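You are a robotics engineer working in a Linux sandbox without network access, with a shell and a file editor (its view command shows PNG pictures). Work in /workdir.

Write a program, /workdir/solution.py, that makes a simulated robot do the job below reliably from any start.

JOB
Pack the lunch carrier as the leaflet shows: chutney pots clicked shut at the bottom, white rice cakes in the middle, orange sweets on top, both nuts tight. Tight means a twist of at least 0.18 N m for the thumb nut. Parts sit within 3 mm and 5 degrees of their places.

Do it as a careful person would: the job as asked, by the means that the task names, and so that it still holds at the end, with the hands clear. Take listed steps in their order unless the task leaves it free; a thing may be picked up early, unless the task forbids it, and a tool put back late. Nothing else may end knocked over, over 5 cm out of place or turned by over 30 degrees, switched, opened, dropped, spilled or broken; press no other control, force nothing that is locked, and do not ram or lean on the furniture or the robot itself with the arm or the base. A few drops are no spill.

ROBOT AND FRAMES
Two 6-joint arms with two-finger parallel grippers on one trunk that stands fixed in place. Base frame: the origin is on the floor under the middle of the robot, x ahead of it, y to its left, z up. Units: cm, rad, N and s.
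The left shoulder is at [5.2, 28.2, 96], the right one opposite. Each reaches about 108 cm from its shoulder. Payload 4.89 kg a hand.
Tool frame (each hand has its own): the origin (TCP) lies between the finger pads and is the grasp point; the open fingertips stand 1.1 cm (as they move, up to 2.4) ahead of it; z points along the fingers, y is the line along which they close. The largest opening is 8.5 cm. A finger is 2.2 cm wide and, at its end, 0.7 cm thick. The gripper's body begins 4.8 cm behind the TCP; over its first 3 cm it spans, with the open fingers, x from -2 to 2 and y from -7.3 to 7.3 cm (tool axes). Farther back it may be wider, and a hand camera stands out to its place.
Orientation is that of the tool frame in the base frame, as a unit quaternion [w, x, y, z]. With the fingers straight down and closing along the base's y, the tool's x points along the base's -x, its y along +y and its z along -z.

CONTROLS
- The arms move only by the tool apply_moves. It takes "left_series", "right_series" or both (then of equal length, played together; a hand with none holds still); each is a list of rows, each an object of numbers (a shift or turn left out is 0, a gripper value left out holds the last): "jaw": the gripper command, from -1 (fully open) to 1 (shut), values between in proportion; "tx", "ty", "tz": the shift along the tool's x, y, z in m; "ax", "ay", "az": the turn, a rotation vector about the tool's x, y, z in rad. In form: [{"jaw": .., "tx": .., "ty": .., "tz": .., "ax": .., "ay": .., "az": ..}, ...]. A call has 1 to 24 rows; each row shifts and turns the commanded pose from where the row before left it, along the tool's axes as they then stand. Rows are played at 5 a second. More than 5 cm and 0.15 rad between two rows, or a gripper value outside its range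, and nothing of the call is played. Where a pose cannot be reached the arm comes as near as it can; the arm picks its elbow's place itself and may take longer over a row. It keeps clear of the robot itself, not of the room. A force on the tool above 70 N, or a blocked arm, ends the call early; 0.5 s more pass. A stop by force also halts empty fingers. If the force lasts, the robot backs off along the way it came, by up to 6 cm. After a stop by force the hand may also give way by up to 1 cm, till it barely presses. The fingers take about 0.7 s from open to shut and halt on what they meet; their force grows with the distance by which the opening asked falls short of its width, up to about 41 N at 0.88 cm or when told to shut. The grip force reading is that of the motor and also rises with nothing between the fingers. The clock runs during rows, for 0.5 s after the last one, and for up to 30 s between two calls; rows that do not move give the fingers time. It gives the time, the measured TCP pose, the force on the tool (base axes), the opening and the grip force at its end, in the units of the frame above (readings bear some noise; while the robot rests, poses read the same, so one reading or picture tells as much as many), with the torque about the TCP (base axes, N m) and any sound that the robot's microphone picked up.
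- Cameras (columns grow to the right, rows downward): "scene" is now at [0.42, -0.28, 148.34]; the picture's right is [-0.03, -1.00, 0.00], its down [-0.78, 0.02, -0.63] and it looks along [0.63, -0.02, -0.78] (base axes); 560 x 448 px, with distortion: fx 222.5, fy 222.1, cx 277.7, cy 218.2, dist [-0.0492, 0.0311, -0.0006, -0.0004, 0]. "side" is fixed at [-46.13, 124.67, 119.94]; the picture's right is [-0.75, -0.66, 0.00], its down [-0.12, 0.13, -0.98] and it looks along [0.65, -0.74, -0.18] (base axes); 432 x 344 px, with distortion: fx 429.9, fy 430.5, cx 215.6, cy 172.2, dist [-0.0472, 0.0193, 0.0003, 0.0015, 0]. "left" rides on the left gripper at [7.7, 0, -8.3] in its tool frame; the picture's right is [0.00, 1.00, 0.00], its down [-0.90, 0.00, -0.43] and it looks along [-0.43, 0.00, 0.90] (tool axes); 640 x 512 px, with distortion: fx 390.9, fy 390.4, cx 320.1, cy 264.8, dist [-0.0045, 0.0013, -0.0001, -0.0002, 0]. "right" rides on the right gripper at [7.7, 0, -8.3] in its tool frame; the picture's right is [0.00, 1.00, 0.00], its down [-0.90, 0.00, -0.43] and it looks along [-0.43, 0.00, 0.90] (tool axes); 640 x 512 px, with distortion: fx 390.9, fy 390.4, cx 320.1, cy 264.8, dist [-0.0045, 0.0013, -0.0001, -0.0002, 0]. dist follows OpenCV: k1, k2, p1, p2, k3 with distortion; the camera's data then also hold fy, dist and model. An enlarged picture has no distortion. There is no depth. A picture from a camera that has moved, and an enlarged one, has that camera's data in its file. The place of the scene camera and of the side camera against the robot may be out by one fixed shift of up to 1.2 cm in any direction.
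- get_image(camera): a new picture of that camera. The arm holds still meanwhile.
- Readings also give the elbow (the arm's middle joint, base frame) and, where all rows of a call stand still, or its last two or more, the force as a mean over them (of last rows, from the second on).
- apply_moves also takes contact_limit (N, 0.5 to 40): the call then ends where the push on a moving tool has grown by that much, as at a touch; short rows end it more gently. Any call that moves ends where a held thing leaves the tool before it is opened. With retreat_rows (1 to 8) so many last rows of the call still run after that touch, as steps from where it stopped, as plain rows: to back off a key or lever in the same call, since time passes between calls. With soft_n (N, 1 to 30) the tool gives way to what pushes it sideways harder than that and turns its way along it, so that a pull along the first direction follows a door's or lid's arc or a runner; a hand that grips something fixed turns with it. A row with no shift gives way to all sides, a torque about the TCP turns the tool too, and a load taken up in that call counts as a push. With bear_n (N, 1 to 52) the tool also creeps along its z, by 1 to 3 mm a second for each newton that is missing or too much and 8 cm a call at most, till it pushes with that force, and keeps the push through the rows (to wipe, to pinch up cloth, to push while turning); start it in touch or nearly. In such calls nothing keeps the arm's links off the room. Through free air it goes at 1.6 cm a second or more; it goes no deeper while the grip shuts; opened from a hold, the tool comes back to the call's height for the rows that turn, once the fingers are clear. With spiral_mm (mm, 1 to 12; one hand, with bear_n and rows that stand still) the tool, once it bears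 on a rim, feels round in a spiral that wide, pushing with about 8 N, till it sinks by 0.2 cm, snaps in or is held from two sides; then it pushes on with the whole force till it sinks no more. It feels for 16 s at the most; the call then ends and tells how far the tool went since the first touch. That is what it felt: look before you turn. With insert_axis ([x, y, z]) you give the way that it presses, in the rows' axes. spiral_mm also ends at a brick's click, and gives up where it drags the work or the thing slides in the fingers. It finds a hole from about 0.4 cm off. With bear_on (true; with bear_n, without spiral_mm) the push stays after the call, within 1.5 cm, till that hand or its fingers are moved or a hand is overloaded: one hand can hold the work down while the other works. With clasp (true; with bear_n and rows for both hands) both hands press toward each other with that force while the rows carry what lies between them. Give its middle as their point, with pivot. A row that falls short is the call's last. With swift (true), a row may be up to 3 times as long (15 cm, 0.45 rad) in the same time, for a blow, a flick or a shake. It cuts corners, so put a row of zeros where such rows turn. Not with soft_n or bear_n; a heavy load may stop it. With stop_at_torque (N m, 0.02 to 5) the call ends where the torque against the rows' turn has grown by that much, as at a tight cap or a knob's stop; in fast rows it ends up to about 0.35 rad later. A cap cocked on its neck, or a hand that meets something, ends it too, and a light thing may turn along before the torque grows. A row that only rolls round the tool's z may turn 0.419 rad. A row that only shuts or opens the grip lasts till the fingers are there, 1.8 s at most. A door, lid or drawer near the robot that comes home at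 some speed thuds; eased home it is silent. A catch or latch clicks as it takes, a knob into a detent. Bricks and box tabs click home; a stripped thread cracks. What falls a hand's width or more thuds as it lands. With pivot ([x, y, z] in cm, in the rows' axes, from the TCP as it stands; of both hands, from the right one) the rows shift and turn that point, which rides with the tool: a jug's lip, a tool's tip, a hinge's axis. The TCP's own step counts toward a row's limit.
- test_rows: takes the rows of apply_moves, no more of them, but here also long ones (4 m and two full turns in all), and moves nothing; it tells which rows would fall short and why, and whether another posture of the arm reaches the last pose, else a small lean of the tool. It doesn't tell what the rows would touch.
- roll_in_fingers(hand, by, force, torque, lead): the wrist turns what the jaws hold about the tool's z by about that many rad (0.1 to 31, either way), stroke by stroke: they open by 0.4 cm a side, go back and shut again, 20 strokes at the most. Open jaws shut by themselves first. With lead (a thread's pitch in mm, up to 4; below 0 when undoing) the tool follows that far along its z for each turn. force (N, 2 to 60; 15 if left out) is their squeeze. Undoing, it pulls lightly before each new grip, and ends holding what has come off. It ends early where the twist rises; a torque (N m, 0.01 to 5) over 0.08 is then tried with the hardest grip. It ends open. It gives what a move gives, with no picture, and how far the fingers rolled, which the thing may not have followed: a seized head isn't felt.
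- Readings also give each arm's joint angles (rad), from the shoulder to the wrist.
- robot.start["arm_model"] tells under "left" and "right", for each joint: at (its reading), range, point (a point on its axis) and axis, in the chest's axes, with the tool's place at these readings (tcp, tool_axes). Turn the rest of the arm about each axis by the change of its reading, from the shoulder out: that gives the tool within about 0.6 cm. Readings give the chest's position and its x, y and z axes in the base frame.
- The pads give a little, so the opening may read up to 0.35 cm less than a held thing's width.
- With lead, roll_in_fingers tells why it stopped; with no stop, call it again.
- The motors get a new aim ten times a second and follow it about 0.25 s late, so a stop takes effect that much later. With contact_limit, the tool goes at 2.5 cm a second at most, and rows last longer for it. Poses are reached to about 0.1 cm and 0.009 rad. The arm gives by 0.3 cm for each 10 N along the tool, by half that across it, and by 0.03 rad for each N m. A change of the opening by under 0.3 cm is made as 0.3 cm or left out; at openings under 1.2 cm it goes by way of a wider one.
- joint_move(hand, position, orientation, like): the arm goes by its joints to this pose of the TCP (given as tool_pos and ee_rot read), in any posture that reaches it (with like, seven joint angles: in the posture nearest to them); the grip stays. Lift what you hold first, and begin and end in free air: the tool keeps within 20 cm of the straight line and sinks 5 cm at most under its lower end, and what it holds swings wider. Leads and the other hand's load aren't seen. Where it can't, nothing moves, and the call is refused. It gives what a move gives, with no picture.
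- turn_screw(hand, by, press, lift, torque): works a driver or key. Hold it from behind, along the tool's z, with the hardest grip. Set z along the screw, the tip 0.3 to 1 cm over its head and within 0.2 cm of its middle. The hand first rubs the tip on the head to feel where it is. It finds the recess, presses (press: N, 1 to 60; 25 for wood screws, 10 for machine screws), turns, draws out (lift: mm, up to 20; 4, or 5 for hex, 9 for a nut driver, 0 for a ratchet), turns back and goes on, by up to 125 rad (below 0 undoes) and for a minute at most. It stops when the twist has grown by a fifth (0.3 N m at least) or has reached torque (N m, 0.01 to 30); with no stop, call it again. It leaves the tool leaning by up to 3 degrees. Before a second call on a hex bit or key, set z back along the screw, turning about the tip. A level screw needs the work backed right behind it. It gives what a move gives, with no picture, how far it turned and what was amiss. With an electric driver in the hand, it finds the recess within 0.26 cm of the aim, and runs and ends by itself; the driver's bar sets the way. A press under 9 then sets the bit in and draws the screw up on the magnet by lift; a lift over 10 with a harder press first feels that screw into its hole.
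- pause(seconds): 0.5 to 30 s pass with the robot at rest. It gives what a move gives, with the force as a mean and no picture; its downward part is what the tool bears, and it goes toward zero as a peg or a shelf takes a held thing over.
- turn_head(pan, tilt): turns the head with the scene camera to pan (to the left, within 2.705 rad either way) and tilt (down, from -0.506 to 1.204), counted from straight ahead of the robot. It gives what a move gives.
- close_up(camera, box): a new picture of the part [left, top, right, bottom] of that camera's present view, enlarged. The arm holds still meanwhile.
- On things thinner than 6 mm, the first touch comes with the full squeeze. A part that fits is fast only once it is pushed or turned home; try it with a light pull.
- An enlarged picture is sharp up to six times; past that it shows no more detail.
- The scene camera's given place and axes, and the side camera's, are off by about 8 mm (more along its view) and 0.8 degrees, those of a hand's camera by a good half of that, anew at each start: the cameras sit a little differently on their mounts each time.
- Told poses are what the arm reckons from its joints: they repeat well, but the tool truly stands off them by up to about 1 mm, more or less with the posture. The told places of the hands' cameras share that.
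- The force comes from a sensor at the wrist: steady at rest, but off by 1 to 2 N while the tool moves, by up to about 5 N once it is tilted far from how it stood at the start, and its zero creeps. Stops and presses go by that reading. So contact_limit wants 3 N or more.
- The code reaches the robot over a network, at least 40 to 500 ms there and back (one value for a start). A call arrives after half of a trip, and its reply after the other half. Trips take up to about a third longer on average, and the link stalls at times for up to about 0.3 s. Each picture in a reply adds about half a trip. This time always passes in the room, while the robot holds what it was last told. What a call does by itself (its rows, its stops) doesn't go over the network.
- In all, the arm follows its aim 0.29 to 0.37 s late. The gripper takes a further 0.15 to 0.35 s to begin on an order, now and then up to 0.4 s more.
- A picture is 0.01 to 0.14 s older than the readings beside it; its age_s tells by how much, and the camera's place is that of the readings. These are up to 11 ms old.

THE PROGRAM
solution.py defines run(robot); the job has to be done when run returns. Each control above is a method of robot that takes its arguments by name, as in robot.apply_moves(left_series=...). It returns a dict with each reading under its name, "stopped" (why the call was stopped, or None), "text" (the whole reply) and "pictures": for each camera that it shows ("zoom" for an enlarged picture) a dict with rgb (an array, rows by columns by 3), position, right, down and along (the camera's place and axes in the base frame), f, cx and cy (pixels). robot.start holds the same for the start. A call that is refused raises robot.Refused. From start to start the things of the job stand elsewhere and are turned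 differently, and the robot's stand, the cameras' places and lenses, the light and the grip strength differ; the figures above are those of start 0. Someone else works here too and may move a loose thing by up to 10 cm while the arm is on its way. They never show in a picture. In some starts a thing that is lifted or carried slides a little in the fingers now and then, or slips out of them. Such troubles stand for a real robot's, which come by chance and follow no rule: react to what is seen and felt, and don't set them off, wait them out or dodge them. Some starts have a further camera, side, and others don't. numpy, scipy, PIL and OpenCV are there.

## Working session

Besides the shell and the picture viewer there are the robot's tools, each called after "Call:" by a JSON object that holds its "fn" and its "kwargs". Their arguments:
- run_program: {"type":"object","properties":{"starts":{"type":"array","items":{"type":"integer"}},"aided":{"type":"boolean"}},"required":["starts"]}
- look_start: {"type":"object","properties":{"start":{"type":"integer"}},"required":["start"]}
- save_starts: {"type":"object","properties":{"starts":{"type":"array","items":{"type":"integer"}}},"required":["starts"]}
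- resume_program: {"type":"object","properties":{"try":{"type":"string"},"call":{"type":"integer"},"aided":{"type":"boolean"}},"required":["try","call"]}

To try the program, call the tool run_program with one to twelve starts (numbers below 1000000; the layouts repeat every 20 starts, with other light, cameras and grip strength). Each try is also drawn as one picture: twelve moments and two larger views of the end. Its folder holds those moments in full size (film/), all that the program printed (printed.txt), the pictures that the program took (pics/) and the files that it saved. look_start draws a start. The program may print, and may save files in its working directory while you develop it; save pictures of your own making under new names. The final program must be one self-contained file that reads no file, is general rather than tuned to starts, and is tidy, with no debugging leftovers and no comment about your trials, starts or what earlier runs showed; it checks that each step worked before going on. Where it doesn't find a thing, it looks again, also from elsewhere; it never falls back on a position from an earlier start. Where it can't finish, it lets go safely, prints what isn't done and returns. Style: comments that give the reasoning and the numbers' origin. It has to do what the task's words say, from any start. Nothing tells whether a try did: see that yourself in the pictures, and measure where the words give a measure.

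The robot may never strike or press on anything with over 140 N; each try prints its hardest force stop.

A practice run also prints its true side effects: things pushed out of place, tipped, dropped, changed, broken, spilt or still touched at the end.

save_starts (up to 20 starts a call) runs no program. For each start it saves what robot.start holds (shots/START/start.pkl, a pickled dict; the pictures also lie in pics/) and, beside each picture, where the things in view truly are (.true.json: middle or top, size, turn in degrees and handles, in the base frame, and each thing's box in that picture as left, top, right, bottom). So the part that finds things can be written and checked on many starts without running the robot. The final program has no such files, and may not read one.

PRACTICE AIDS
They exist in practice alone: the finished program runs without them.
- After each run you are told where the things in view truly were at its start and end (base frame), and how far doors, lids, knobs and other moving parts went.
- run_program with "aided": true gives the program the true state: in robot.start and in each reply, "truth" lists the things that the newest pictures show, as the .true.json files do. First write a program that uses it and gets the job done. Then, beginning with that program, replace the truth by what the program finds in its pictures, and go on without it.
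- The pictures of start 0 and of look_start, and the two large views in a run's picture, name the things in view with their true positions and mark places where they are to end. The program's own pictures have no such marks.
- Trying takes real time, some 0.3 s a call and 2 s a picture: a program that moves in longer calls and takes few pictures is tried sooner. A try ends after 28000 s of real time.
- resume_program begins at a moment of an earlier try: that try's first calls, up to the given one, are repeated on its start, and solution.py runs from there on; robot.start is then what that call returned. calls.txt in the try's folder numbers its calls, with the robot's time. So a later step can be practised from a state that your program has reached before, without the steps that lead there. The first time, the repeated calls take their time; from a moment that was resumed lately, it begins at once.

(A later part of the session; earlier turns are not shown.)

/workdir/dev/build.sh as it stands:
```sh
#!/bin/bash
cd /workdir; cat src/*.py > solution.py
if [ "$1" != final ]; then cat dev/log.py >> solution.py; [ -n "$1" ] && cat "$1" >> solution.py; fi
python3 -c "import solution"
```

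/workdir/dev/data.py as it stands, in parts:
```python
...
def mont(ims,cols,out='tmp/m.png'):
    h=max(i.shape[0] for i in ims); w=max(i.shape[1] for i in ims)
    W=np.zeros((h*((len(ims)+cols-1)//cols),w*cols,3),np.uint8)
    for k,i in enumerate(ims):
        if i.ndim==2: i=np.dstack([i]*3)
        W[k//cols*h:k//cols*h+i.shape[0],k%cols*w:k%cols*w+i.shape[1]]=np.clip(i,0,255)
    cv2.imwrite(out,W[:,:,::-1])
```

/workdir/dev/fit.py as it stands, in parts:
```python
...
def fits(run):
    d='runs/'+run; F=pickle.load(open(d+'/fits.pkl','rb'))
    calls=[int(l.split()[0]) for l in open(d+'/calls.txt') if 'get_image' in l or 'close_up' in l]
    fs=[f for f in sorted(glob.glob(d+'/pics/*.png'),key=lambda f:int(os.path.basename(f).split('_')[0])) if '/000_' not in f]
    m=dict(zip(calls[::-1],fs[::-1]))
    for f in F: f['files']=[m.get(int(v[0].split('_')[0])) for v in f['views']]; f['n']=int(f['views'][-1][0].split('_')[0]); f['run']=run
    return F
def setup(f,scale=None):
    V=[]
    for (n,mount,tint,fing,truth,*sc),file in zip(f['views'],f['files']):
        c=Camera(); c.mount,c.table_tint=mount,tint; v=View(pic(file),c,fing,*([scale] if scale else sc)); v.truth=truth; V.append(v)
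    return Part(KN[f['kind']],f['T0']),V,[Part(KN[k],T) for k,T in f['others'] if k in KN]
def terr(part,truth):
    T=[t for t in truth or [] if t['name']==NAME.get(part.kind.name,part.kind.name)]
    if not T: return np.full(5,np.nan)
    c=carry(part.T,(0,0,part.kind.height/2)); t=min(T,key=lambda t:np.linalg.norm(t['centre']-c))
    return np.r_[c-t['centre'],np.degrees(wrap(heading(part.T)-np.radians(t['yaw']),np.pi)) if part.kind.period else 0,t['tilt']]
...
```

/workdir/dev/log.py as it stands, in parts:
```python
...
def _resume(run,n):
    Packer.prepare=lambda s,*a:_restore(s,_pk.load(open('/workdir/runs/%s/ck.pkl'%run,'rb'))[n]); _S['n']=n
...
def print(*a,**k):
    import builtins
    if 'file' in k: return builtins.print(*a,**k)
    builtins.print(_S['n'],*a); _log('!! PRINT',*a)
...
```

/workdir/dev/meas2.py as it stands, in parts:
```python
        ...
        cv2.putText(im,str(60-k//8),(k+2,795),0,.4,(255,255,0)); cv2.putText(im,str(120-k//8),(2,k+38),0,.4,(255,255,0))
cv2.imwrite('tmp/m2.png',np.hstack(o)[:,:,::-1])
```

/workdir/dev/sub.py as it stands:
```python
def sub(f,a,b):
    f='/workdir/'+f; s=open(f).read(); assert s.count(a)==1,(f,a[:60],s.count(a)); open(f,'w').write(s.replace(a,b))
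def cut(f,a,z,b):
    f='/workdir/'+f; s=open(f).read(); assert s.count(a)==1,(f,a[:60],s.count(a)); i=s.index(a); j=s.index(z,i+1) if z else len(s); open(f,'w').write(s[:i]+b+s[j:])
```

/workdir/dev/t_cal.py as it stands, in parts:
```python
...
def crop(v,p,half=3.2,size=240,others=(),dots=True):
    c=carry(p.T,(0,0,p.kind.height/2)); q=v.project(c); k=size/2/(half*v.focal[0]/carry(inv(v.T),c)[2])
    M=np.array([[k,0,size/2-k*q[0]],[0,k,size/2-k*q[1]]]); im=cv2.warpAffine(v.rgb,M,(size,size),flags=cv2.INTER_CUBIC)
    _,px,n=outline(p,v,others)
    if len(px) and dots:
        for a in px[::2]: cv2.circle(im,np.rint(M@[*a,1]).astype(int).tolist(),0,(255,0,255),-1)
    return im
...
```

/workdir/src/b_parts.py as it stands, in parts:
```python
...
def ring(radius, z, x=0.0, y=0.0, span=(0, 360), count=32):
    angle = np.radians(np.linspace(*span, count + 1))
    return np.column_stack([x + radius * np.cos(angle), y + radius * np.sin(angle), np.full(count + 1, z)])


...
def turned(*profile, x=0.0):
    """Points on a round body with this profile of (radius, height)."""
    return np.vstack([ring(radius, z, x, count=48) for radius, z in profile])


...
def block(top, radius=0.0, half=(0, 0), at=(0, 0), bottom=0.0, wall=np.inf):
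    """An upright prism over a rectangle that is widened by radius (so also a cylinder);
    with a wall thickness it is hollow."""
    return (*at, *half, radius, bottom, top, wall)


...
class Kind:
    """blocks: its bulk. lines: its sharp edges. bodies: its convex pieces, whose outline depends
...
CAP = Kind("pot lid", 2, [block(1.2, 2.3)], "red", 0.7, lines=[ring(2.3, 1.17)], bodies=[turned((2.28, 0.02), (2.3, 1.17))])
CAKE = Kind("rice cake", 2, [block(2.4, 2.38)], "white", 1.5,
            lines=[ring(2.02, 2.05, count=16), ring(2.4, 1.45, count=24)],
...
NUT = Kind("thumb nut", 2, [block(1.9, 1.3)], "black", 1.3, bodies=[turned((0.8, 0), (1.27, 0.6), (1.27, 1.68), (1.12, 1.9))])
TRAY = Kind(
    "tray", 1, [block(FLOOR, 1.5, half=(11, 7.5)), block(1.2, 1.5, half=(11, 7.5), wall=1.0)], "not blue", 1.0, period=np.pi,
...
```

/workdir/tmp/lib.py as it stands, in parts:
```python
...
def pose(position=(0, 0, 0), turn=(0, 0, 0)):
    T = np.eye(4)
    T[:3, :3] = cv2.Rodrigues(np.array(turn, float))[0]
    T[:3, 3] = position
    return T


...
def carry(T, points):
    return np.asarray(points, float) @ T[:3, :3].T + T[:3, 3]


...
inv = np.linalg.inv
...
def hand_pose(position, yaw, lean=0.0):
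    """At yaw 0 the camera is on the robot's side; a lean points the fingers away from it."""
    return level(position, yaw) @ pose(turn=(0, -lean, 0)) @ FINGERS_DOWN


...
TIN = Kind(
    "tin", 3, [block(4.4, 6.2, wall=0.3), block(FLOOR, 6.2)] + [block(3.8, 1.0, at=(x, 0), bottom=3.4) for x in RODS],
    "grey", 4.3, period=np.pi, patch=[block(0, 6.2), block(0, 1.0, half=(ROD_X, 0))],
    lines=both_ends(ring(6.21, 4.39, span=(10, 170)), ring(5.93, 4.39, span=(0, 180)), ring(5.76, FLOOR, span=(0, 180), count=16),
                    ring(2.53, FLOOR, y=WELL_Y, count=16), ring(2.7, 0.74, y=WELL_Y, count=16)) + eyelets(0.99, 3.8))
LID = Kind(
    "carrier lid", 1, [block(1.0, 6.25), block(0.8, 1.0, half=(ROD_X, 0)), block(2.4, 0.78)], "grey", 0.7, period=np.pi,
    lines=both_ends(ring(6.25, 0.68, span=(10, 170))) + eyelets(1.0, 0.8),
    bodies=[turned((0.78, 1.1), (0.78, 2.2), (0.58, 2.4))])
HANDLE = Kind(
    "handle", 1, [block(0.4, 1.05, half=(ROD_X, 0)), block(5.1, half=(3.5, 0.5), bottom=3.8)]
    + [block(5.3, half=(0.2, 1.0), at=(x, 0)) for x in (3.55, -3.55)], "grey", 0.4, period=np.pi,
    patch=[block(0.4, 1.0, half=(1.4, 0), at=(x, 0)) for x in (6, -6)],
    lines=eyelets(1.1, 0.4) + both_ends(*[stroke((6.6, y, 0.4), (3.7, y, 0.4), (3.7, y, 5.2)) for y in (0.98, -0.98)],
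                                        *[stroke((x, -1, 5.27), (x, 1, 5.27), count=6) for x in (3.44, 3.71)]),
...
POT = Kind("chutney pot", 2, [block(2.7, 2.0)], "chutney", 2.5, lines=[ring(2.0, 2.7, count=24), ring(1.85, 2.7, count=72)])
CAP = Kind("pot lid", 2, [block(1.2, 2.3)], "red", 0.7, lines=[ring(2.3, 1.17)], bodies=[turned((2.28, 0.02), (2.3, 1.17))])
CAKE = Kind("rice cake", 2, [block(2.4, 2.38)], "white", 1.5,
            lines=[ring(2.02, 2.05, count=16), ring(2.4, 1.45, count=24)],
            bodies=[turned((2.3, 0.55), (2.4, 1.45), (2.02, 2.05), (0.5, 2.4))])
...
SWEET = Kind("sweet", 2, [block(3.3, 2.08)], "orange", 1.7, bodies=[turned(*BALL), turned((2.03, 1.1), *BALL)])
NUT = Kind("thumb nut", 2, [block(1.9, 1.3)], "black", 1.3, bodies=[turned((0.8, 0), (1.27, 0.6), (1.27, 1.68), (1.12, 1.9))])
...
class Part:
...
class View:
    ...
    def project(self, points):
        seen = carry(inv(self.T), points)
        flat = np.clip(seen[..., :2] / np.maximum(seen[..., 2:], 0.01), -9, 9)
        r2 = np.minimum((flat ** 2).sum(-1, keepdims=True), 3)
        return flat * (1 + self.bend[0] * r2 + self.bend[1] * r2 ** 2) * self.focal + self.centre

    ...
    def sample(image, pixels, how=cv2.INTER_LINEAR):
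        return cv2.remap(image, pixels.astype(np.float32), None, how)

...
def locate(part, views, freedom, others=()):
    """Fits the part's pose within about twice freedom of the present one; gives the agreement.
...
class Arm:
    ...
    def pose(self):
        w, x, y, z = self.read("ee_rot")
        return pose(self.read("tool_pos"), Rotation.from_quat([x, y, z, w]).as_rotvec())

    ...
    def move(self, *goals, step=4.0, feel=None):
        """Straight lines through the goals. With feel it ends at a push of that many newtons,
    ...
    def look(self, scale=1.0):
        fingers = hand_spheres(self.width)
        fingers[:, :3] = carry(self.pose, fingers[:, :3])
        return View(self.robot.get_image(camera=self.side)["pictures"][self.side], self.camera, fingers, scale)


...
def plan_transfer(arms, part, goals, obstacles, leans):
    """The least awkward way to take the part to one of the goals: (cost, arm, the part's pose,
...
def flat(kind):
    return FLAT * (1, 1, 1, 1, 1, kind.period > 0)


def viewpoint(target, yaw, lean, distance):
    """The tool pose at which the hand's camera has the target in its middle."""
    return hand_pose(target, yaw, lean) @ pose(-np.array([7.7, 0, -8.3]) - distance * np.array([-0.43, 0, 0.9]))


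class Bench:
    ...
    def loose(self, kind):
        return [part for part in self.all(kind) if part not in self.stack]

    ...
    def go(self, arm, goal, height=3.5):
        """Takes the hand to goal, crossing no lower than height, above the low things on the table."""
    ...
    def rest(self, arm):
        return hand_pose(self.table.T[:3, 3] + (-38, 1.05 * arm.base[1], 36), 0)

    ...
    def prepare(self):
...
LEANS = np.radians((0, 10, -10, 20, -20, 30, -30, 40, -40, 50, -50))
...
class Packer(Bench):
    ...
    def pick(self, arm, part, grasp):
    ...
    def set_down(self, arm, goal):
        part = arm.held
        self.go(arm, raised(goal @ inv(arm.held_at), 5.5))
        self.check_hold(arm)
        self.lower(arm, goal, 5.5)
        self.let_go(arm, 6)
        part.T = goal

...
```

```bash
cd /workdir && cat tmp/noturn.py; cat > tmp/x.py <<'E'
_resume('027_start1',41)
def _pk2(s):
    s.prepare(); L,R=s.arms
    for kind in (POT,CAP,CAKE,SWEET,NUT,LID,TIN,HANDLE):
        plans=[(*plan_transfer(s.arms,p,[p.T],s.obstacles,LEANS[:1]),p) for p in s.loose(kind)]
        cost,arm,start,grasp,goal,part=min(plans,key=first)
        part.T=start; s.pick(arm,part,grasp); o=L if arm is R else R; sg=1 if arm is R else -1
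        c=np.array([52,-6*sg,104.])
        def at(lean): 
            T=hand_pose(c,sg*np.pi/2,lean); return pose(c-carry(T@arm.held_at,(0,0,kind.height/2)))@T
        s.go(arm,at(0.45))
        d=17 if kind.radius<3 else 27
        o.move(viewpoint(c,-sg*np.pi/2,0.68,d+8),viewpoint(c,-sg*np.pi/2,0.68,d))
        for lean in (0.45,1.1):
            arm.move(at(lean)); locate(Part(kind,part.T),[o.look()],(.1,.1,.1,0,0,0)); arm.look()
        o.move(viewpoint(c,-sg*np.pi/2,0.68,d+8),s.rest(o))
        arm.move(at(0))
        s.set_down(arm,arm.taken_from)
Packer.pack=_pk2
E
dev/build.sh tmp/x.py
```

```text
Packer.turn_nut=lambda s,*a:True
```

Call:
{"fn": "resume_program", "kwargs": {"try": "027_start1", "call": 41, "aided": true}}

```text
start 1: the program crashed; ended at 408 s after 146 calls; force stops 0; side effects: none; picture: runs/028_start1/film.png
truly, at the start (base frame, cm): carrier frame middle [71.9, -3.5, 81.5], turned -41.0 degrees; lunch tin middle [60.6, -15.0, 76.2], turned -41.0 degrees; lunch tin middle [44.8, 0.5, 76.2], turned -52.0 degrees; lunch tin middle [58.7, 11.0, 76.2], turned -52.0 degrees; carrier lid middle [95.3, -20.3, 75.2], turned -39.0 degrees; carrier handle middle [79.2, 3.6, 76.6], turned -52.0 degrees; chutney pot middle [71.4, -25.2, 75.7], turned 106.0 degrees; rice cake middle [75.9, -33.6, 75.6], turned 130.0 degrees; sweet ball middle [84.0, -37.0, 76.0], turned -160.0 degrees; chutney pot middle [79.0, -21.3, 75.7], turned -166.0 degrees; rice cake middle [82.0, -28.5, 75.6], turned 130.0 degrees; sweet ball middle [93.6, -37.7, 75.6], turned 79.0 degrees; pot lid middle [82.1, -13.1, 74.6], turned 151.0 degrees; thumb nut middle [67.7, 20.3, 74.9], turned -21.0 degrees; pot lid middle [89.3, -7.4, 74.6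], turned 137.0 degrees; thumb nut middle [70.3, 14.1, 74.9], turned 79.0 degrees
truly, at the end (base frame, cm): carrier frame middle [71.9, -3.5, 81.5], turned -41.0 degrees; lunch tin middle [60.6, -15.0, 76.2], turned -41.0 degrees; lunch tin middle [44.8, 0.5, 76.2], turned -52.0 degrees; lunch tin middle [58.7, 11.0, 76.2], turned -52.0 degrees; carrier lid middle [95.3, -20.3, 75.2], turned -39.0 degrees; carrier handle middle [79.2, 3.6, 76.6], turned -52.0 degrees; chutney pot middle [71.5, -25.2, 75.7], turned 106.0 degrees; rice cake middle [75.7, -33.7, 75.6], turned 131.0 degrees; sweet ball middle [84.0, -37.1, 76.0], turned -160.0 degrees; chutney pot middle [79.0, -21.3, 75.7], turned -166.0 degrees; rice cake middle [82.0, -28.5, 75.6], turned 130.0 degrees; sweet ball middle [93.6, -37.7, 75.6], turned 79.0 degrees; pot lid middle [82.1, -13.1, 74.6], turned 159.0 degrees; thumb nut middle [67.7, 20.2, 74.9], turned -21.0 degrees; pot lid middle [89.3, -7.4, 74.6], turned 137.0 degrees; thumb nut middle [70.3, 14.1, 74.9], turned 79.0 degrees
Traceback (most recent call last):
  File "solution.py", line 1263, in run
    try: _run(_Spy(robot))
         ~~~~^^^^^^^^^^^^^
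  File "solution.py", line 1162, in run
    Packer(robot).pack()
    ~~~~~~~~~~~~~~~~~~^^
  File "solution.py", line 1273, in _pk2
    part.T=start; s.pick(arm,part,grasp); o=L if arm is R else R; sg=1 if arm is R else -1
                  ~~~~~~^^^^^^^^^^^^^^^^
  File "solution.py", line 954, in pick
    self.reach(arm, part, grasp)
    ~~~~~~~~~~^^^^^^^^^^^^^^^^^^
  File "solution.py", line 943, in reach
    arm.jaws(grip.wide)
    ^^^^^^^^
AttributeError: 'NoneType' object has no attribute 'jaws'
```

```bash
cd /workdir && grep "_pk2" runs/028_start1/log.txt | cut -c1-130; A=$(grep "_pk2" runs/028_start1/log.txt | awk '{printf "028_start1:%s:%s ", $1, $5}'); S=300 C=5 python3 dev/cr.py $(echo $A | awk '{print $1,$3,$5,$7,$9,$2,$4,$6,$8,$10}'); sed -i 's/for kind in (POT,CAP,CAKE,SWEET,NUT,LID,TIN,HANDLE)/for kind in (TIN,HANDLE,LID)/; s/\[p.T\],s.obstacles,LEANS\[:1\]/alike(kind,p.T),s.obstacles,LEANS/' tmp/x.py; dev/build.sh tmp/x.py
```

```text
  56  124.6   fit _pk2 chutney pot q 0.28 moved [-0.01 -0.04 -0.01] [-0. -0. -0.] err [ 0.1  -0.13 -0.04] tilt 26
  59  128.2   fit _pk2 chutney pot q 0.32 moved [ 0.15 -0.01  0.02] [ 0. -0.  0.] err [0.08 0.03 0.16] tilt 63
  83  186.0   fit _pk2 pot lid q 0.75 moved [ 0.14  0.01 -0.04] [ 0.  0. -0.] err [0.01 0.08 0.  ] tilt 26
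  86  189.6   fit _pk2 pot lid q 0.82 moved [ 0.04 -0.01 -0.07] [-0. -0. -0.] err [ 0.05 -0.01 -0.09] tilt 63
 112  247.6   fit _pk2 rice cake q 0.21 moved [-0.04  0.09 -0.2 ] [-0. -0. -0.] err [-0.12  0.35 -0.36] tilt 26
 115  251.2   fit _pk2 rice cake q 0.51 moved [-0.13  0.07  0.18] [-0. -0. -0.] err [-0.12  0.19  0.02] tilt 63
 143  311.5   fit _pk2 sweet q 0.69 moved [ 0.03  0.01 -0.06] [ 0.  0. -0.] err [ 0.05 -0.01 -0.03] tilt 26
 146  315.2   fit _pk2 sweet q 0.47 moved [ 0.07 -0.01 -0.05] [-0. -0.  0.] err [ 0.01 -0.03 -0.02] tilt 63
 172  376.2   fit _pk2 thumb nut q 0.77 moved [ 0.02  0.01 -0.01] [-0.  0. -0.] err [ 0.05  0.03 -0.02] tilt 26
 175  379.9   fit _pk2 thumb nut q 0.78 moved [-0.04 -0.03  0.02] [-0. -0. -0.] err [0.02 0.06 0.03] tilt 63
```

View /workdir/tmp/m.png

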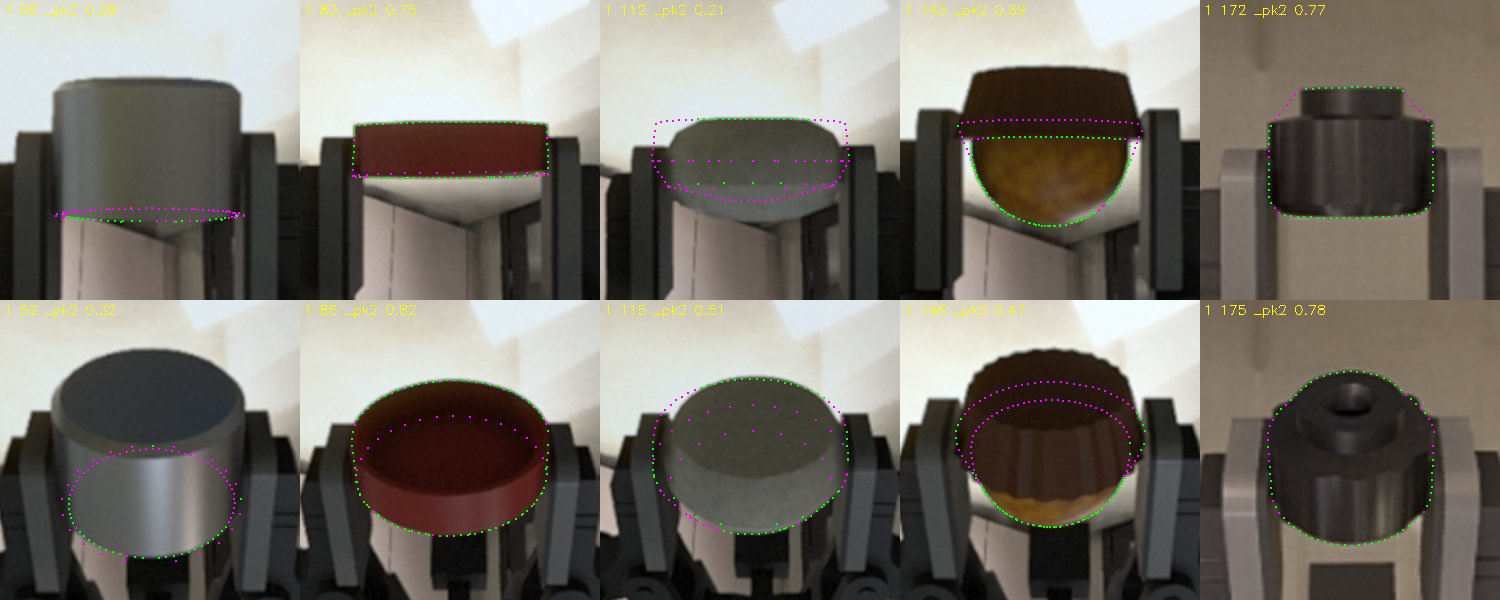

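Call:
{"fn": "resume_program", "kwargs": {"try": "027_start1", "call": 41, "aided": true}}

```text
start 1: the program ran to its end; ended at 282 s after 86 calls; force stops 0; side effects: none; picture: runs/029_start1/film.png
truly, at the start (base frame, cm): carrier frame middle [71.9, -3.5, 81.5], turned -41.0 degrees; lunch tin middle [60.6, -15.0, 76.2], turned -41.0 degrees; lunch tin middle [44.8, 0.5, 76.2], turned -52.0 degrees; lunch tin middle [58.7, 11.0, 76.2], turned -52.0 degrees; carrier lid middle [95.3, -20.3, 75.2], turned -39.0 degrees; carrier handle middle [79.2, 3.6, 76.6], turned -52.0 degrees; chutney pot middle [71.4, -25.2, 75.7], turned 106.0 degrees; rice cake middle [75.9, -33.6, 75.6], turned 130.0 degrees; sweet ball middle [84.0, -37.0, 76.0], turned -160.0 degrees; chutney pot middle [79.0, -21.3, 75.7], turned -166.0 degrees; rice cake middle [82.0, -28.5, 75.6], turned 130.0 degrees; sweet ball middle [93.6, -37.7, 75.6], turned 79.0 degrees; pot lid middle [82.1, -13.1, 74.6], turned 151.0 degrees; thumb nut middle [67.7, 20.3, 74.9], turned -21.0 degrees; pot lid middle [89.3, -7.4, 74.6], turned 137.0 degrees; thumb nut middle [70.3, 14.1, 74.9], turned 79.0 degrees
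truly, at the end (base frame, cm): carrier frame middle [71.9, -3.5, 81.5], turned -41.0 degrees; lunch tin middle [60.6, -15.0, 76.2], turned -41.0 degrees; lunch tin middle [44.8, 0.5, 76.2], turned -52.0 degrees; lunch tin middle [58.7, 11.0, 76.2], turned -52.0 degrees; carrier lid middle [95.4, -20.4, 75.2], turned -38.0 degrees; carrier handle middle [79.3, 3.7, 76.6], turned -52.0 degrees; chutney pot middle [71.4, -25.2, 75.7], turned 106.0 degrees; rice cake middle [75.9, -33.6, 75.6], turned 130.0 degrees; sweet ball middle [84.0, -37.0, 76.0], turned -160.0 degrees; chutney pot middle [79.0, -21.3, 75.7], turned -166.0 degrees; rice cake middle [82.0, -28.5, 75.6], turned 130.0 degrees; sweet ball middle [93.6, -37.7, 75.6], turned 79.0 degrees; pot lid middle [82.1, -13.1, 74.6], turned 151.0 degrees; thumb nut middle [67.7, 20.3, 74.9], turned -21.0 degrees; pot lid middle [89.3, -7.4, 74.6], turned 137.0 degrees; thumb nut middle [70.3, 14.1, 74.9], turned 79.0 degrees
truly, parts that move: light switch rocker turns from -7 (shut) to 7 (open) degrees: 7 at the start, 7 to 7 on the way, 7 at the end
```

```bash
cd /workdir && cat > tmp/p.py <<'E'
import sys; sys.path.insert(0,'dev')
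from fit import *
ims=[]
for f in fits('028_start1'):
    if f['by']=='_pk2' and f['n'] in (56,112,143,172):
        p,V,O=setup(f); v=V[0]; c=carry(inv(p.T),v.T[:3,3]); a=np.arctan2(c[1],c[0])+np.pi/2; print(f['kind'],c)
        k=70; R,Z=np.meshgrid(np.arange(-2.75,2.75,1/k),np.arange(3.75,-.5,-1/k))
        im=v.sample(np.uint8(255*(v.rgb/255)**.6),v.project(carry(p.T,np.dstack([R*np.cos(a),R*np.sin(a),Z]))),cv2.INTER_CUBIC)
        for r in np.arange(-2.5,2.6,.5): im[::4,int((r+2.75)*k)]=(0,160,255); cv2.putText(im,'%g'%r,(int((r+2.75)*k)-8,290),0,.33,(255,0,0))
        for z in np.arange(0,3.6,.5): im[int((3.75-z)*k),::4]=(0,160,255); cv2.putText(im,'%g'%z,(0,int((3.75-z)*k)),0,.33,(255,0,0))
        ims.append(im)
mont(ims,4,'tmp/m2.png')
E
python3 tmp/p.py; grep "_pk2" runs/029_start1/log.txt | cut -c1-130; A=$(grep "_pk2" runs/029_start1/log.txt | awk '{printf "029_start1:%s:%s ", $1, $5}'); S=400 C=3 python3 dev/cr.py $(echo $A | awk '{print $1,$3,$5,$2,$4,$6}')
```

```text
chutney pot [16.48 -0.39  1.47]
rice cake [16.43 -0.26  1.24]
sweet [16.57 -0.44  2.04]
thumb nut [16.34 -0.04  0.71]
  55  124.4   fit _pk2 tin q 0.69 moved [ 0.01  0.05 -0.03] [ 0. -0. -0.] err [-0.03 -0.03  0.04] tilt 25 yaw -0.0
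  58  128.0   fit _pk2 tin q 0.60 moved [-0.18  0.02 -0.24] [ 0. -0. -0.] err [-0.02 -0.26  0.1 ] tilt 63 yaw -0.2
  84  184.5   fit _pk2 handle q 0.55 moved [ 0.05 -0.05  0.03] [ 0.  0. -0.] err [-0.01 -0.05  0.06] tilt 26 yaw 0.3
  87  188.1   fit _pk2 handle q 0.76 moved [ 0.18 -0.08 -0.19] [-0. -0.  0.] err [-0.01 -0.28  0.09] tilt 63 yaw 0.3
 113  249.9   fit _pk2 carrier lid q 0.69 moved [ 0.01 -0.04 -0.06] [-0.  0. -0.] err [ 0.05 -0.04 -0.05] tilt 16 yaw 0.8
 116  253.6   fit _pk2 carrier lid q 0.73 moved [-0.16 -0.17 -0.2 ] [0. 0. 0.] err [-0.   -0.08 -0.31] tilt 50 yaw 9.7
```

View /workdir/tmp/m2.png

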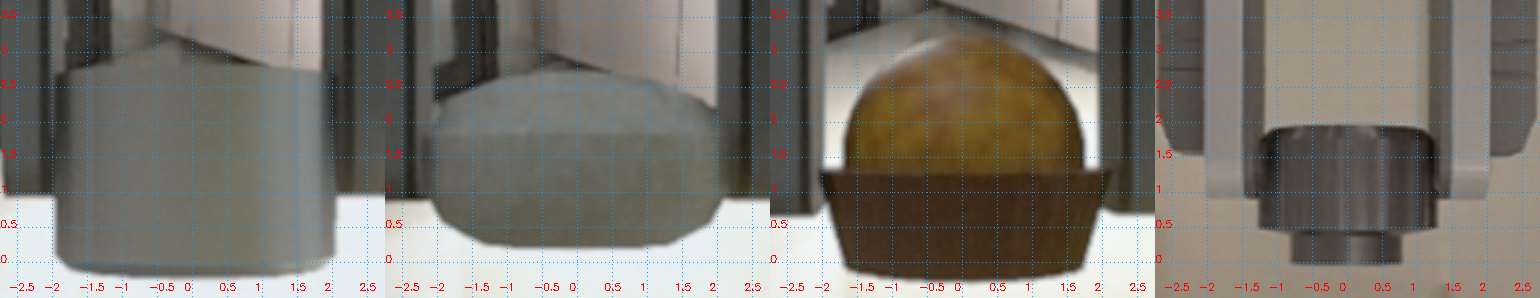

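View /workdir/tmp/m.png

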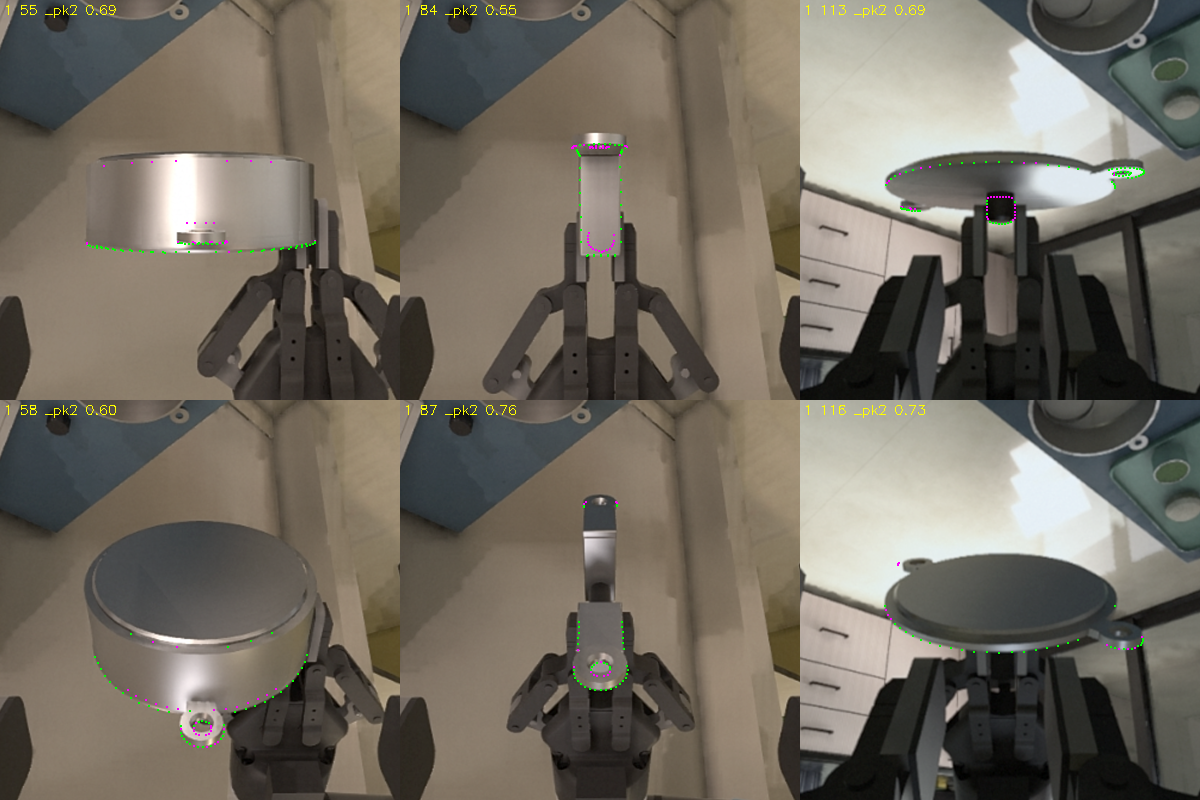

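```bash
cd /workdir && cat > dev/bench.py <<'E'
# refits recorded single-view fits; prints agreement and error per (caller, kind)
import sys,collections; sys.path.insert(0,'dev')
from fit import *
SC=float(os.environ.get('SC',0)); KS=os.environ.get('KS','').split(',')
R=collections.defaultdict(list)
for run in sys.argv[1:]:
    for f in fits(run):
        if len(f['views'])>1 or not any(k in f['kind'] for k in KS): continue
        p,V,O=setup(f); d=np.linalg.norm(V[0].T[:3,3]-p.T[:3,3]); fr=np.array(f['freedom'])
        tag='slid' if f['by']=='check_hold' and fr[2]>0 else 'firm' if f['by']=='check_hold' else 'near' if d<21 else 'far'
        if SC and tag=='near': p,V,O=setup(f,SC)
        e0=terr(p,V[0].truth); q=locate(p,V,fr,O); e=terr(p,V[0].truth)
        if not np.linalg.norm(e0[:3])<1.2 or e0[4]>10: tag='NEG'
        R[f['kind'],tag].append((q,np.hypot(*e[:2]),e[2]))
for k,v in sorted(R.items()):
    v=np.array(v); print('%-12s %-5s n%3d q %s  xy %.2f max %.2f  z %.2f +-%.2f'%(*k,len(v),np.percentile(v[:,0],(0,10,50,100)),v[:,1].mean(),v[:,1].max(),v[:,2].mean(),v[:,2].std()))
E
python3 - <<'E'
import sys; sys.path.insert(0,'dev')
from sub import *
f='src/b_parts.py'
cut(f,'CAKE = Kind(','TRAY = Kind(','''CAKE = Kind("rice cake", 2, [block(2.4, 2.38)], "white", 1.5, lines=[ring(2.02, 2.02, count=16), ring(2.4, 1.43, count=24)],
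            bodies=[turned((1.3, 0), (2.0, 0.37), (2.4, 1.43), (2.02, 2.02), (1.3, 2.27), (0.1, 2.4))])
BALL = [(1.74 * np.cos(a), 1.56 + 1.74 * np.sin(a)) for a in np.linspace(-0.08, 1.4, 12)]      # it sits in a paper cup
SWEET = Kind("sweet", 2, [block(3.3, 2.08)], "orange", 1.7, bodies=[turned(*BALL), turned((1.68, 0), (2.05, 1.3), *BALL)])
NUT = Kind("thumb nut", 2, [block(1.9, 1.3)], "black", 1.3, bodies=[turned((0.8, 0), (1.27, 0.5), (1.27, 1.72), (1.12, 1.9))])
''')
E
export OMP_NUM_THREADS=1 OPENBLAS_NUM_THREADS=1; RUNS="027_start1 027_start2 027_start3 027_start15 027_start17"; (KS=cake,sweet,nut,pot python3 dev/bench.py $RUNS > tmp/a.txt &  SC=0.5 KS=cake,sweet,nut,pot python3 dev/bench.py $RUNS > tmp/b.txt; wait); cat tmp/a.txt; grep near tmp/b.txt
```

```text
chutney pot  NEG   n  8 q [0.39 0.42 0.46 0.55]  xy 1.11 max 5.39  z -0.71 +-0.31
chutney pot  far   n 12 q [0.76 0.77 0.88 0.98]  xy 0.07 max 0.14  z 0.05 +-0.02
chutney pot  firm  n 31 q [0.84 0.91 0.96 1.  ]  xy 0.07 max 0.15  z 0.01 +-0.04
chutney pot  near  n 20 q [0.94 0.96 0.99 1.  ]  xy 0.06 max 0.14  z 0.06 +-0.02
chutney pot  slid  n 31 q [0.82 0.9  0.96 1.  ]  xy 0.07 max 0.19  z 0.09 +-0.04
pot lid      NEG   n  1 q [0.77 0.77 0.77 0.77]  xy 3.52 max 3.52  z -1.63 +-0.00
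pot lid      far   n  9 q [0.87 0.89 0.93 0.95]  xy 0.05 max 0.11  z 0.02 +-0.02
pot lid      firm  n 28 q [0.78 0.83 0.91 1.  ]  xy 0.08 max 0.17  z 0.01 +-0.04
pot lid      near  n 10 q [0.96 0.98 0.99 1.  ]  xy 0.07 max 0.16  z 0.01 +-0.02
pot lid      slid  n 28 q [0.78 0.83 0.92 0.98]  xy 0.07 max 0.14  z -0.01 +-0.04
rice cake    NEG   n  1 q [0.88 0.88 0.88 0.88]  xy 6.04 max 6.04  z 0.03 +-0.00
rice cake    far   n  7 q [0.8  0.83 0.89 0.97]  xy 0.14 max 0.52  z 0.02 +-0.01
rice cake    firm  n 21 q [0.38 0.41 0.57 0.79]  xy 0.21 max 0.40  z -0.11 +-0.14
rice cake    near  n  7 q [0.86 0.88 0.91 0.95]  xy 0.07 max 0.11  z 0.02 +-0.01
rice cake    slid  n 21 q [0.44 0.51 0.64 0.8 ]  xy 0.28 max 0.41  z 0.01 +-0.22
sweet        far   n  6 q [0.84 0.87 0.91 0.97]  xy 0.05 max 0.11  z 0.07 +-0.01
sweet        firm  n 20 q [0.73 0.73 0.93 0.99]  xy 0.07 max 0.11  z 0.04 +-0.03
sweet        near  n  7 q [0.9  0.92 0.94 0.97]  xy 0.05 max 0.10  z 0.07 +-0.01
sweet        slid  n 20 q [0.72 0.73 0.92 0.98]  xy 0.05 max 0.20  z 0.00 +-0.05
thumb nut    NEG   n  9 q [0.08 0.09 0.11 0.18]  xy 26.62 max 35.83  z 9.81 +-6.88
thumb nut    far   n  1 q [0.77 0.77 0.77 0.77]  xy 0.10 max 0.10  z 0.08 +-0.00
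thumb nut    firm  n  3 q [0.74 0.74 0.74 0.81]  xy 0.06 max 0.07  z 0.01 +-0.02
thumb nut    near  n 13 q [0.16 0.17 0.38 0.49]  xy 0.06 max 0.12  z 0.07 +-0.01
thumb nut    slid  n  3 q [0.75 0.76 0.83 0.85]  xy 0.13 max 0.16  z -0.18 +-0.04
chutney pot  near  n 20 q [0.81 0.84 0.92 1.  ]  xy 0.06 max 0.14  z 0.06 +-0.02
pot lid      near  n 10 q [0.95 0.95 0.97 1.  ]  xy 0.07 max 0.15  z 0.01 +-0.02
rice cake    near  n  7 q [0.87 0.88 0.91 0.96]  xy 0.07 max 0.10  z 0.02 +-0.01
sweet        near  n  7 q [0.96 0.96 0.97 0.99]  xy 0.05 max 0.11  z 0.07 +-0.01
thumb nut    near  n 13 q [0.34 0.38 0.61 0.66]  xy 0.07 max 0.13  z 0.07 +-0.01
```

```bash
cd /workdir && grep -h "rice cake q" runs/027_start[23]/log.txt | cut -c1-130 | sed 's/ \+/ /g; s/\[-\?0\. -\?0\. -\?0\.\]//; s/\[ 0\. -\?0\. -\?0\.\]//' | head -32; cat > tmp/p.py <<'E'
import sys; sys.path.insert(0,'dev')
from fit import *
ims=[]
for run in ('027_start1','027_start2','027_start3'):
  prev=None
  for f in fits(run):
    if f['kind']=='rice cake' and len(f['views'])==1:
        if prev=='see' and f['by']=='check_hold' and len(ims)<4:
            p,V,O=setup(f,1); ims.append(crop(V[0],p,3.2,360))
        prev=f['by']
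mont(ims,4)
E
python3 tmp/p.py
```

```text
 239 430.8 fit see rice cake q 0.91 moved [ 0.02 -0.02 0. ]  err [ 0.05 -0.01 0.02] tilt 0
 245 440.2 fit check_hold rice cake q 0.63 moved [0.06 0.04 0. ]  err [ 0.08 0.04 -0.05] tilt 0
 245 440.2 fit check_hold rice cake q 0.84 moved [ 0.24 -0.02 -0.26]  err [ 0.27 0.04 -0.31] tilt 0
 247 445.3 fit check_hold rice cake q 0.81 moved [-0.02 -0.01 0. ]  err [ 0.19 0.21 -0.26] tilt 0
 247 445.3 fit check_hold rice cake q 0.81 moved [ 0.01 -0.01 -0.06]  err [ 0.21 0.23 -0.32] tilt 0
 252 451.1 fit check_hold rice cake q 0.29 moved [-0.03 0.02 -0. ]  err [ 0.17 0.23 -0.24] tilt 0
 252 451.1 fit check_hold rice cake q 0.35 moved [ 0.45 -0.04 -0.2 ]  err [ 0.53 0.54 -0.44] tilt 0
 262 465.4 fit see rice cake q 0.94 moved [-0.05 -0.26 0. ]  err [0.03 0.08 0.02] tilt 0
 287 523.5 fit see rice cake q 0.95 moved [-0.03 -0.2 0. ]  err [0.05 0.11 0.02] tilt 0
 290 527.7 fit see rice cake q 0.66 moved [-0.02 -0.01 0. ]  err [0.05 0.09 0.02] tilt 0
 297 537.0 fit check_hold rice cake q 0.49 moved [0.01 0.02 0. ]  err [0. 0.1 0.06] tilt 0
 297 537.0 fit check_hold rice cake q 0.55 moved [ 0.11 -0. -0.18]  err [ 0.1 0.16 -0.11] tilt 0
 299 539.0 fit check_hold rice cake q 0.64 moved [ 0.02 0.02 -0. ]  err [0.08 0.12 0.08] tilt 0
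 299 539.0 fit check_hold rice cake q 0.83 moved [ 0.18 -0.01 -0.25]  err [ 0.21 0.21 -0.17] tilt 0
 305 546.2 fit check_hold rice cake q 0.44 moved [ 0.01 -0.07 0. ]  err [0.04 0.11 0.07] tilt 0
 305 546.2 fit check_hold rice cake q 0.48 moved [ 0.84 -0.06 -0.8 ]  err [ 0.59 0.72 -0.73] tilt 0
 315 560.1 fit see rice cake q 0.92 moved [ 0.03 -0.08 0. ]  err [-0.01 0.07 0.02] tilt 0
 318 565.3 fit see rice cake q 0.95 moved [ 0.05 -0.02 0. ]  err [0.01 0.05 0.02] tilt 0
 325 574.6 fit check_hold rice cake q 0.58 moved [-0. -0.05 0. ]  err [ 0.15 0.03 -0.04] tilt 0
 325 574.6 fit check_hold rice cake q 0.84 moved [ 0.18 0.01 -0.28]  err [ 0.12 0.22 -0.32] tilt 0
 327 578.2 fit check_hold rice cake q 0.77 moved [-0.01 0.01 0. ]  err [ 0.13 0.18 -0.28] tilt 0
 327 578.2 fit check_hold rice cake q 0.75 moved [-0.02 0.01 0.02]  err [ 0.12 0.17 -0.25] tilt 0
 331 583.0 fit check_hold rice cake q 0.68 moved [ 0.05 -0.02 -0. ]  err [ 0.2 0.21 -0.27] tilt 0
 331 583.0 fit check_hold rice cake q 0.70 moved [ 0.2 -0.03 -0.11]  err [ 0.31 0.31 -0.38] tilt 0
 341 596.5 fit see rice cake q 0.79 moved [-0.02 0.15 0. ]  err [0.36 0.38 0.02] tilt 0
 225 443.5 fit see rice cake q 0.93 moved [ 0. -0.05 0. ]  err [0.08 0.04 0.01] tilt 0
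 233 456.4 fit check_hold rice cake q 0.75 moved [-0.01 0.04 0. ]  err [ 0.01 0.08 -0.04] tilt 0
 233 456.4 fit check_hold rice cake q 0.86 moved [ 0.15 -0. -0.24]  err [ 0.18 0.07 -0.27] tilt 0
 235 461.6 fit check_hold rice cake q 0.60 moved [ 0.06 -0.09 0. ]  err [ 0.02 0.06 -0.03] tilt 1
 235 461.6 fit check_hold rice cake q 0.68 moved [ 0.19 -0.05 -0.2 ]  err [ 0.09 0.18 -0.23] tilt 1
 241 469.8 fit check_hold rice cake q 0.46 moved [-0.03 0.02 0. ]  err [ 0.03 0.01 -0.06] tilt 0
 241 469.8 fit check_hold rice cake q 0.45 moved [ 0.02 0.01 -0.07]  err [ 0.07 0.04 -0.13] tilt 0
```

View /workdir/tmp/m.png

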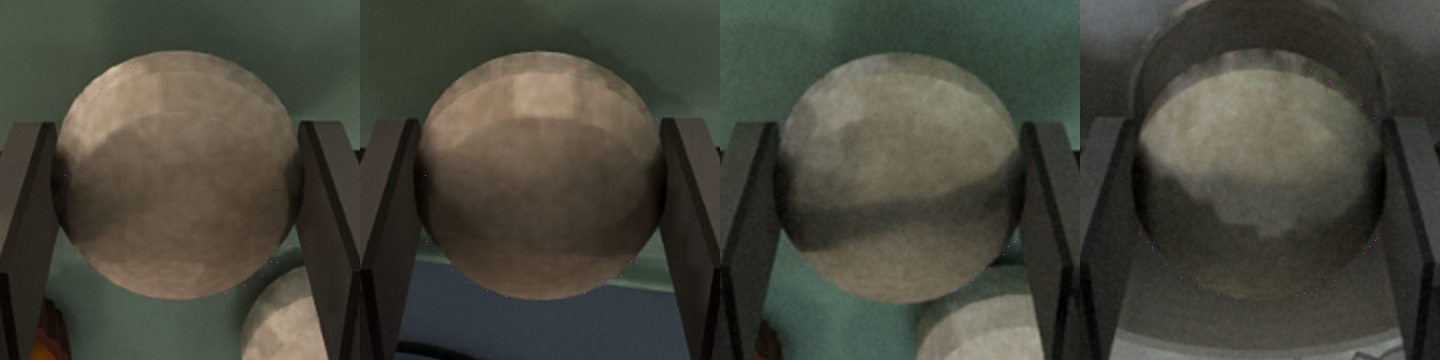

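```bash
cd /workdir && cat > tmp/p.py <<'E'
import sys; sys.path.insert(0,'dev')
from fit import *
D=[]; E=[]
for run in ('027_start1','027_start2','027_start3'):
  prev=None
  for f in fits(run):
    if f['kind']=='rice cake' and len(f['views'])==1:
        if f['by']=='check_hold' and f['freedom'][2]==0:
            p,V,O=setup(f)
            if prev=='see': H=inv(V[0].told)@p.T
            D.append((V[0].told@H,V,O))
        elif f['by']=='see':
            p,V,O=setup(f)
            if np.linalg.norm(terr(p,V[0].truth)[:3])<1: E.append((p.T,V,O))
        prev=f['by']
for low in (2.0,2.15,2.25):
 for sh in ((1,1,1),(1,.96,1),(1,.93,1),(1,.9,1),(1.01,.93,1),(1.02,.93,1.02)):
  K=Kind("rice cake", 2, [block(2.4, 2.38)], "white", 1.5, lines=[ring(2.4, 1.43, count=24)*sh],bodies=[turned((1.4, 0), (low, 0.37), (2.4, 1.43), (2.05, 2.02), (1.4, 2.27), (0.1, 2.4))*sh])
  r=[]
  for T,V,O in D:
    a,b=Part(K,T),Part(K,T); r.append((locate(a,V,flat(K)/6,O),locate(b,V,(.3,.06,.3,0,0,0),O),*(inv(T)@b.T)[[0,2],3]))
  r=np.array(r); print(low,sh,r.mean(0),r.std(0),r.min(0))
  if sh==(1,1,1):
    r=[]
    for T,V,O in E: a=Part(K,T); r.append((locate(a,V,flat(K),O),np.hypot(*terr(a,V[0].truth)[:2])))
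    print('   free',np.array(r).T)
E
python3 tmp/p.py
```

```text
2.0 (1, 1, 1) [ 0.63  0.68 -0.04 -0.03] [0.13 0.09 0.28 0.23] [ 0.35  0.48 -0.31 -0.48]
   free [[0.97 0.9  0.97 0.97 0.92 0.98 0.85 0.9  1.   0.83 1.   0.81 0.95 0.86]
 [0.07 0.08 0.02 0.06 0.09 0.07 0.09 0.07 0.06 0.52 0.1  0.03 0.07 0.14]]
2.0 (1, 0.96, 1) [ 0.63  0.74 -0.14  0.07] [0.11 0.13 0.2  0.17] [ 0.42  0.43 -0.36 -0.26]
2.0 (1, 0.93, 1) [ 0.59  0.73 -0.22  0.17] [0.09 0.14 0.17 0.14] [ 0.42  0.4  -0.43 -0.1 ]
2.0 (1, 0.9, 1) [ 0.52  0.75 -0.38  0.34] [0.09 0.15 0.15 0.13] [ 0.36  0.4  -0.55  0.02]
2.0 (1.01, 0.93, 1) [ 0.61  0.74 -0.19  0.13] [0.11 0.15 0.17 0.14] [ 0.4   0.41 -0.39 -0.15]
2.0 (1.02, 0.93, 1.02) [ 0.67  0.75 -0.16  0.06] [0.13 0.15 0.15 0.12] [ 0.4   0.41 -0.35 -0.21]
2.15 (1, 1, 1) [ 0.64  0.72  0.08 -0.13] [0.11 0.14 0.15 0.11] [ 0.41  0.34 -0.03 -0.46]
   free [[0.88 0.9  0.83 0.85 0.92 0.98 0.75 0.9  0.87 0.83 0.87 0.81 0.83 0.86]
 [0.07 0.08 0.02 0.07 0.09 0.07 0.09 0.07 0.06 0.52 0.1  0.03 0.06 0.14]]
2.15 (1, 0.96, 1) [ 0.75  0.75 -0.02 -0.03] [0.14 0.13 0.05 0.05] [ 0.36  0.37 -0.09 -0.12]
2.15 (1, 0.93, 1) [ 0.69  0.7  -0.08  0.05] [0.09 0.09 0.04 0.04] [ 0.46  0.46 -0.16 -0.02]
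2.15 (1, 0.9, 1) [ 0.59  0.66 -0.16  0.15] [0.08 0.08 0.08 0.09] [ 0.37  0.48 -0.38  0.03]
2.15 (1.01, 0.93, 1) [ 0.7   0.69 -0.04  0.01] [0.1  0.09 0.05 0.06] [ 0.42  0.48 -0.15 -0.09]
2.15 (1.02, 0.93, 1.02) [ 0.69  0.68  0.03 -0.11] [0.1  0.08 0.05 0.06] [ 0.46  0.51 -0.09 -0.19]
2.25 (1, 1, 1) [ 0.56  0.75  0.26 -0.3 ] [0.09 0.14 0.13 0.09] [ 0.3   0.39  0.14 -0.51]
   free [[1.   0.87 0.99 0.95 0.92 0.98 0.65 0.88 0.98 0.83 0.98 0.81 0.96 0.86]
 [0.08 0.08 0.03 0.06 0.11 0.08 0.1  0.08 0.05 0.52 0.09 0.03 0.07 0.14]]
2.25 (1, 0.96, 1) [ 0.74  0.75  0.13 -0.15] [0.12 0.12 0.03 0.04] [ 0.43  0.42  0.06 -0.22]
2.25 (1, 0.93, 1) [ 0.74  0.71  0.06 -0.06] [0.12 0.1  0.06 0.07] [ 0.42  0.45 -0.13 -0.16]
2.25 (1, 0.9, 1) [0.63 0.61 0.   0.01] [0.11 0.09 0.11 0.11] [ 0.36  0.43 -0.37 -0.13]
2.25 (1.01, 0.93, 1) [ 0.71  0.69  0.1  -0.12] [0.11 0.09 0.08 0.07] [ 0.44  0.45 -0.14 -0.22]
2.25 (1.02, 0.93, 1.02) [ 0.58  0.66  0.16 -0.23] [0.08 0.09 0.09 0.09] [ 0.45  0.46 -0.13 -0.33]
```

```bash
cd /workdir && cat > tmp/p.py <<'E'
import sys; sys.path.insert(0,'dev')
from fit import *
ims=[]
for run in ('027_start1','027_start2','027_start3'):
  for f in fits(run):
    if f['kind']=='rice cake' and len(f['views'])==1 and f['by']=='see':
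        p,V,O=setup(f)
        if np.linalg.norm(V[0].T[:3,3]-p.T[:3,3])>21:
            t=max([o for o in O if o.kind is TIN],key=lambda o:o.T[2,3]); ims.append(crop(V[0],t,7,330,dots=False)); cv2.putText(ims[-1],'%s %d'%(run[9:],f['n']),(3,14),0,.5,(255,255,0))
mont(ims,4)
E
python3 tmp/p.py
```

```text
(no output)
```

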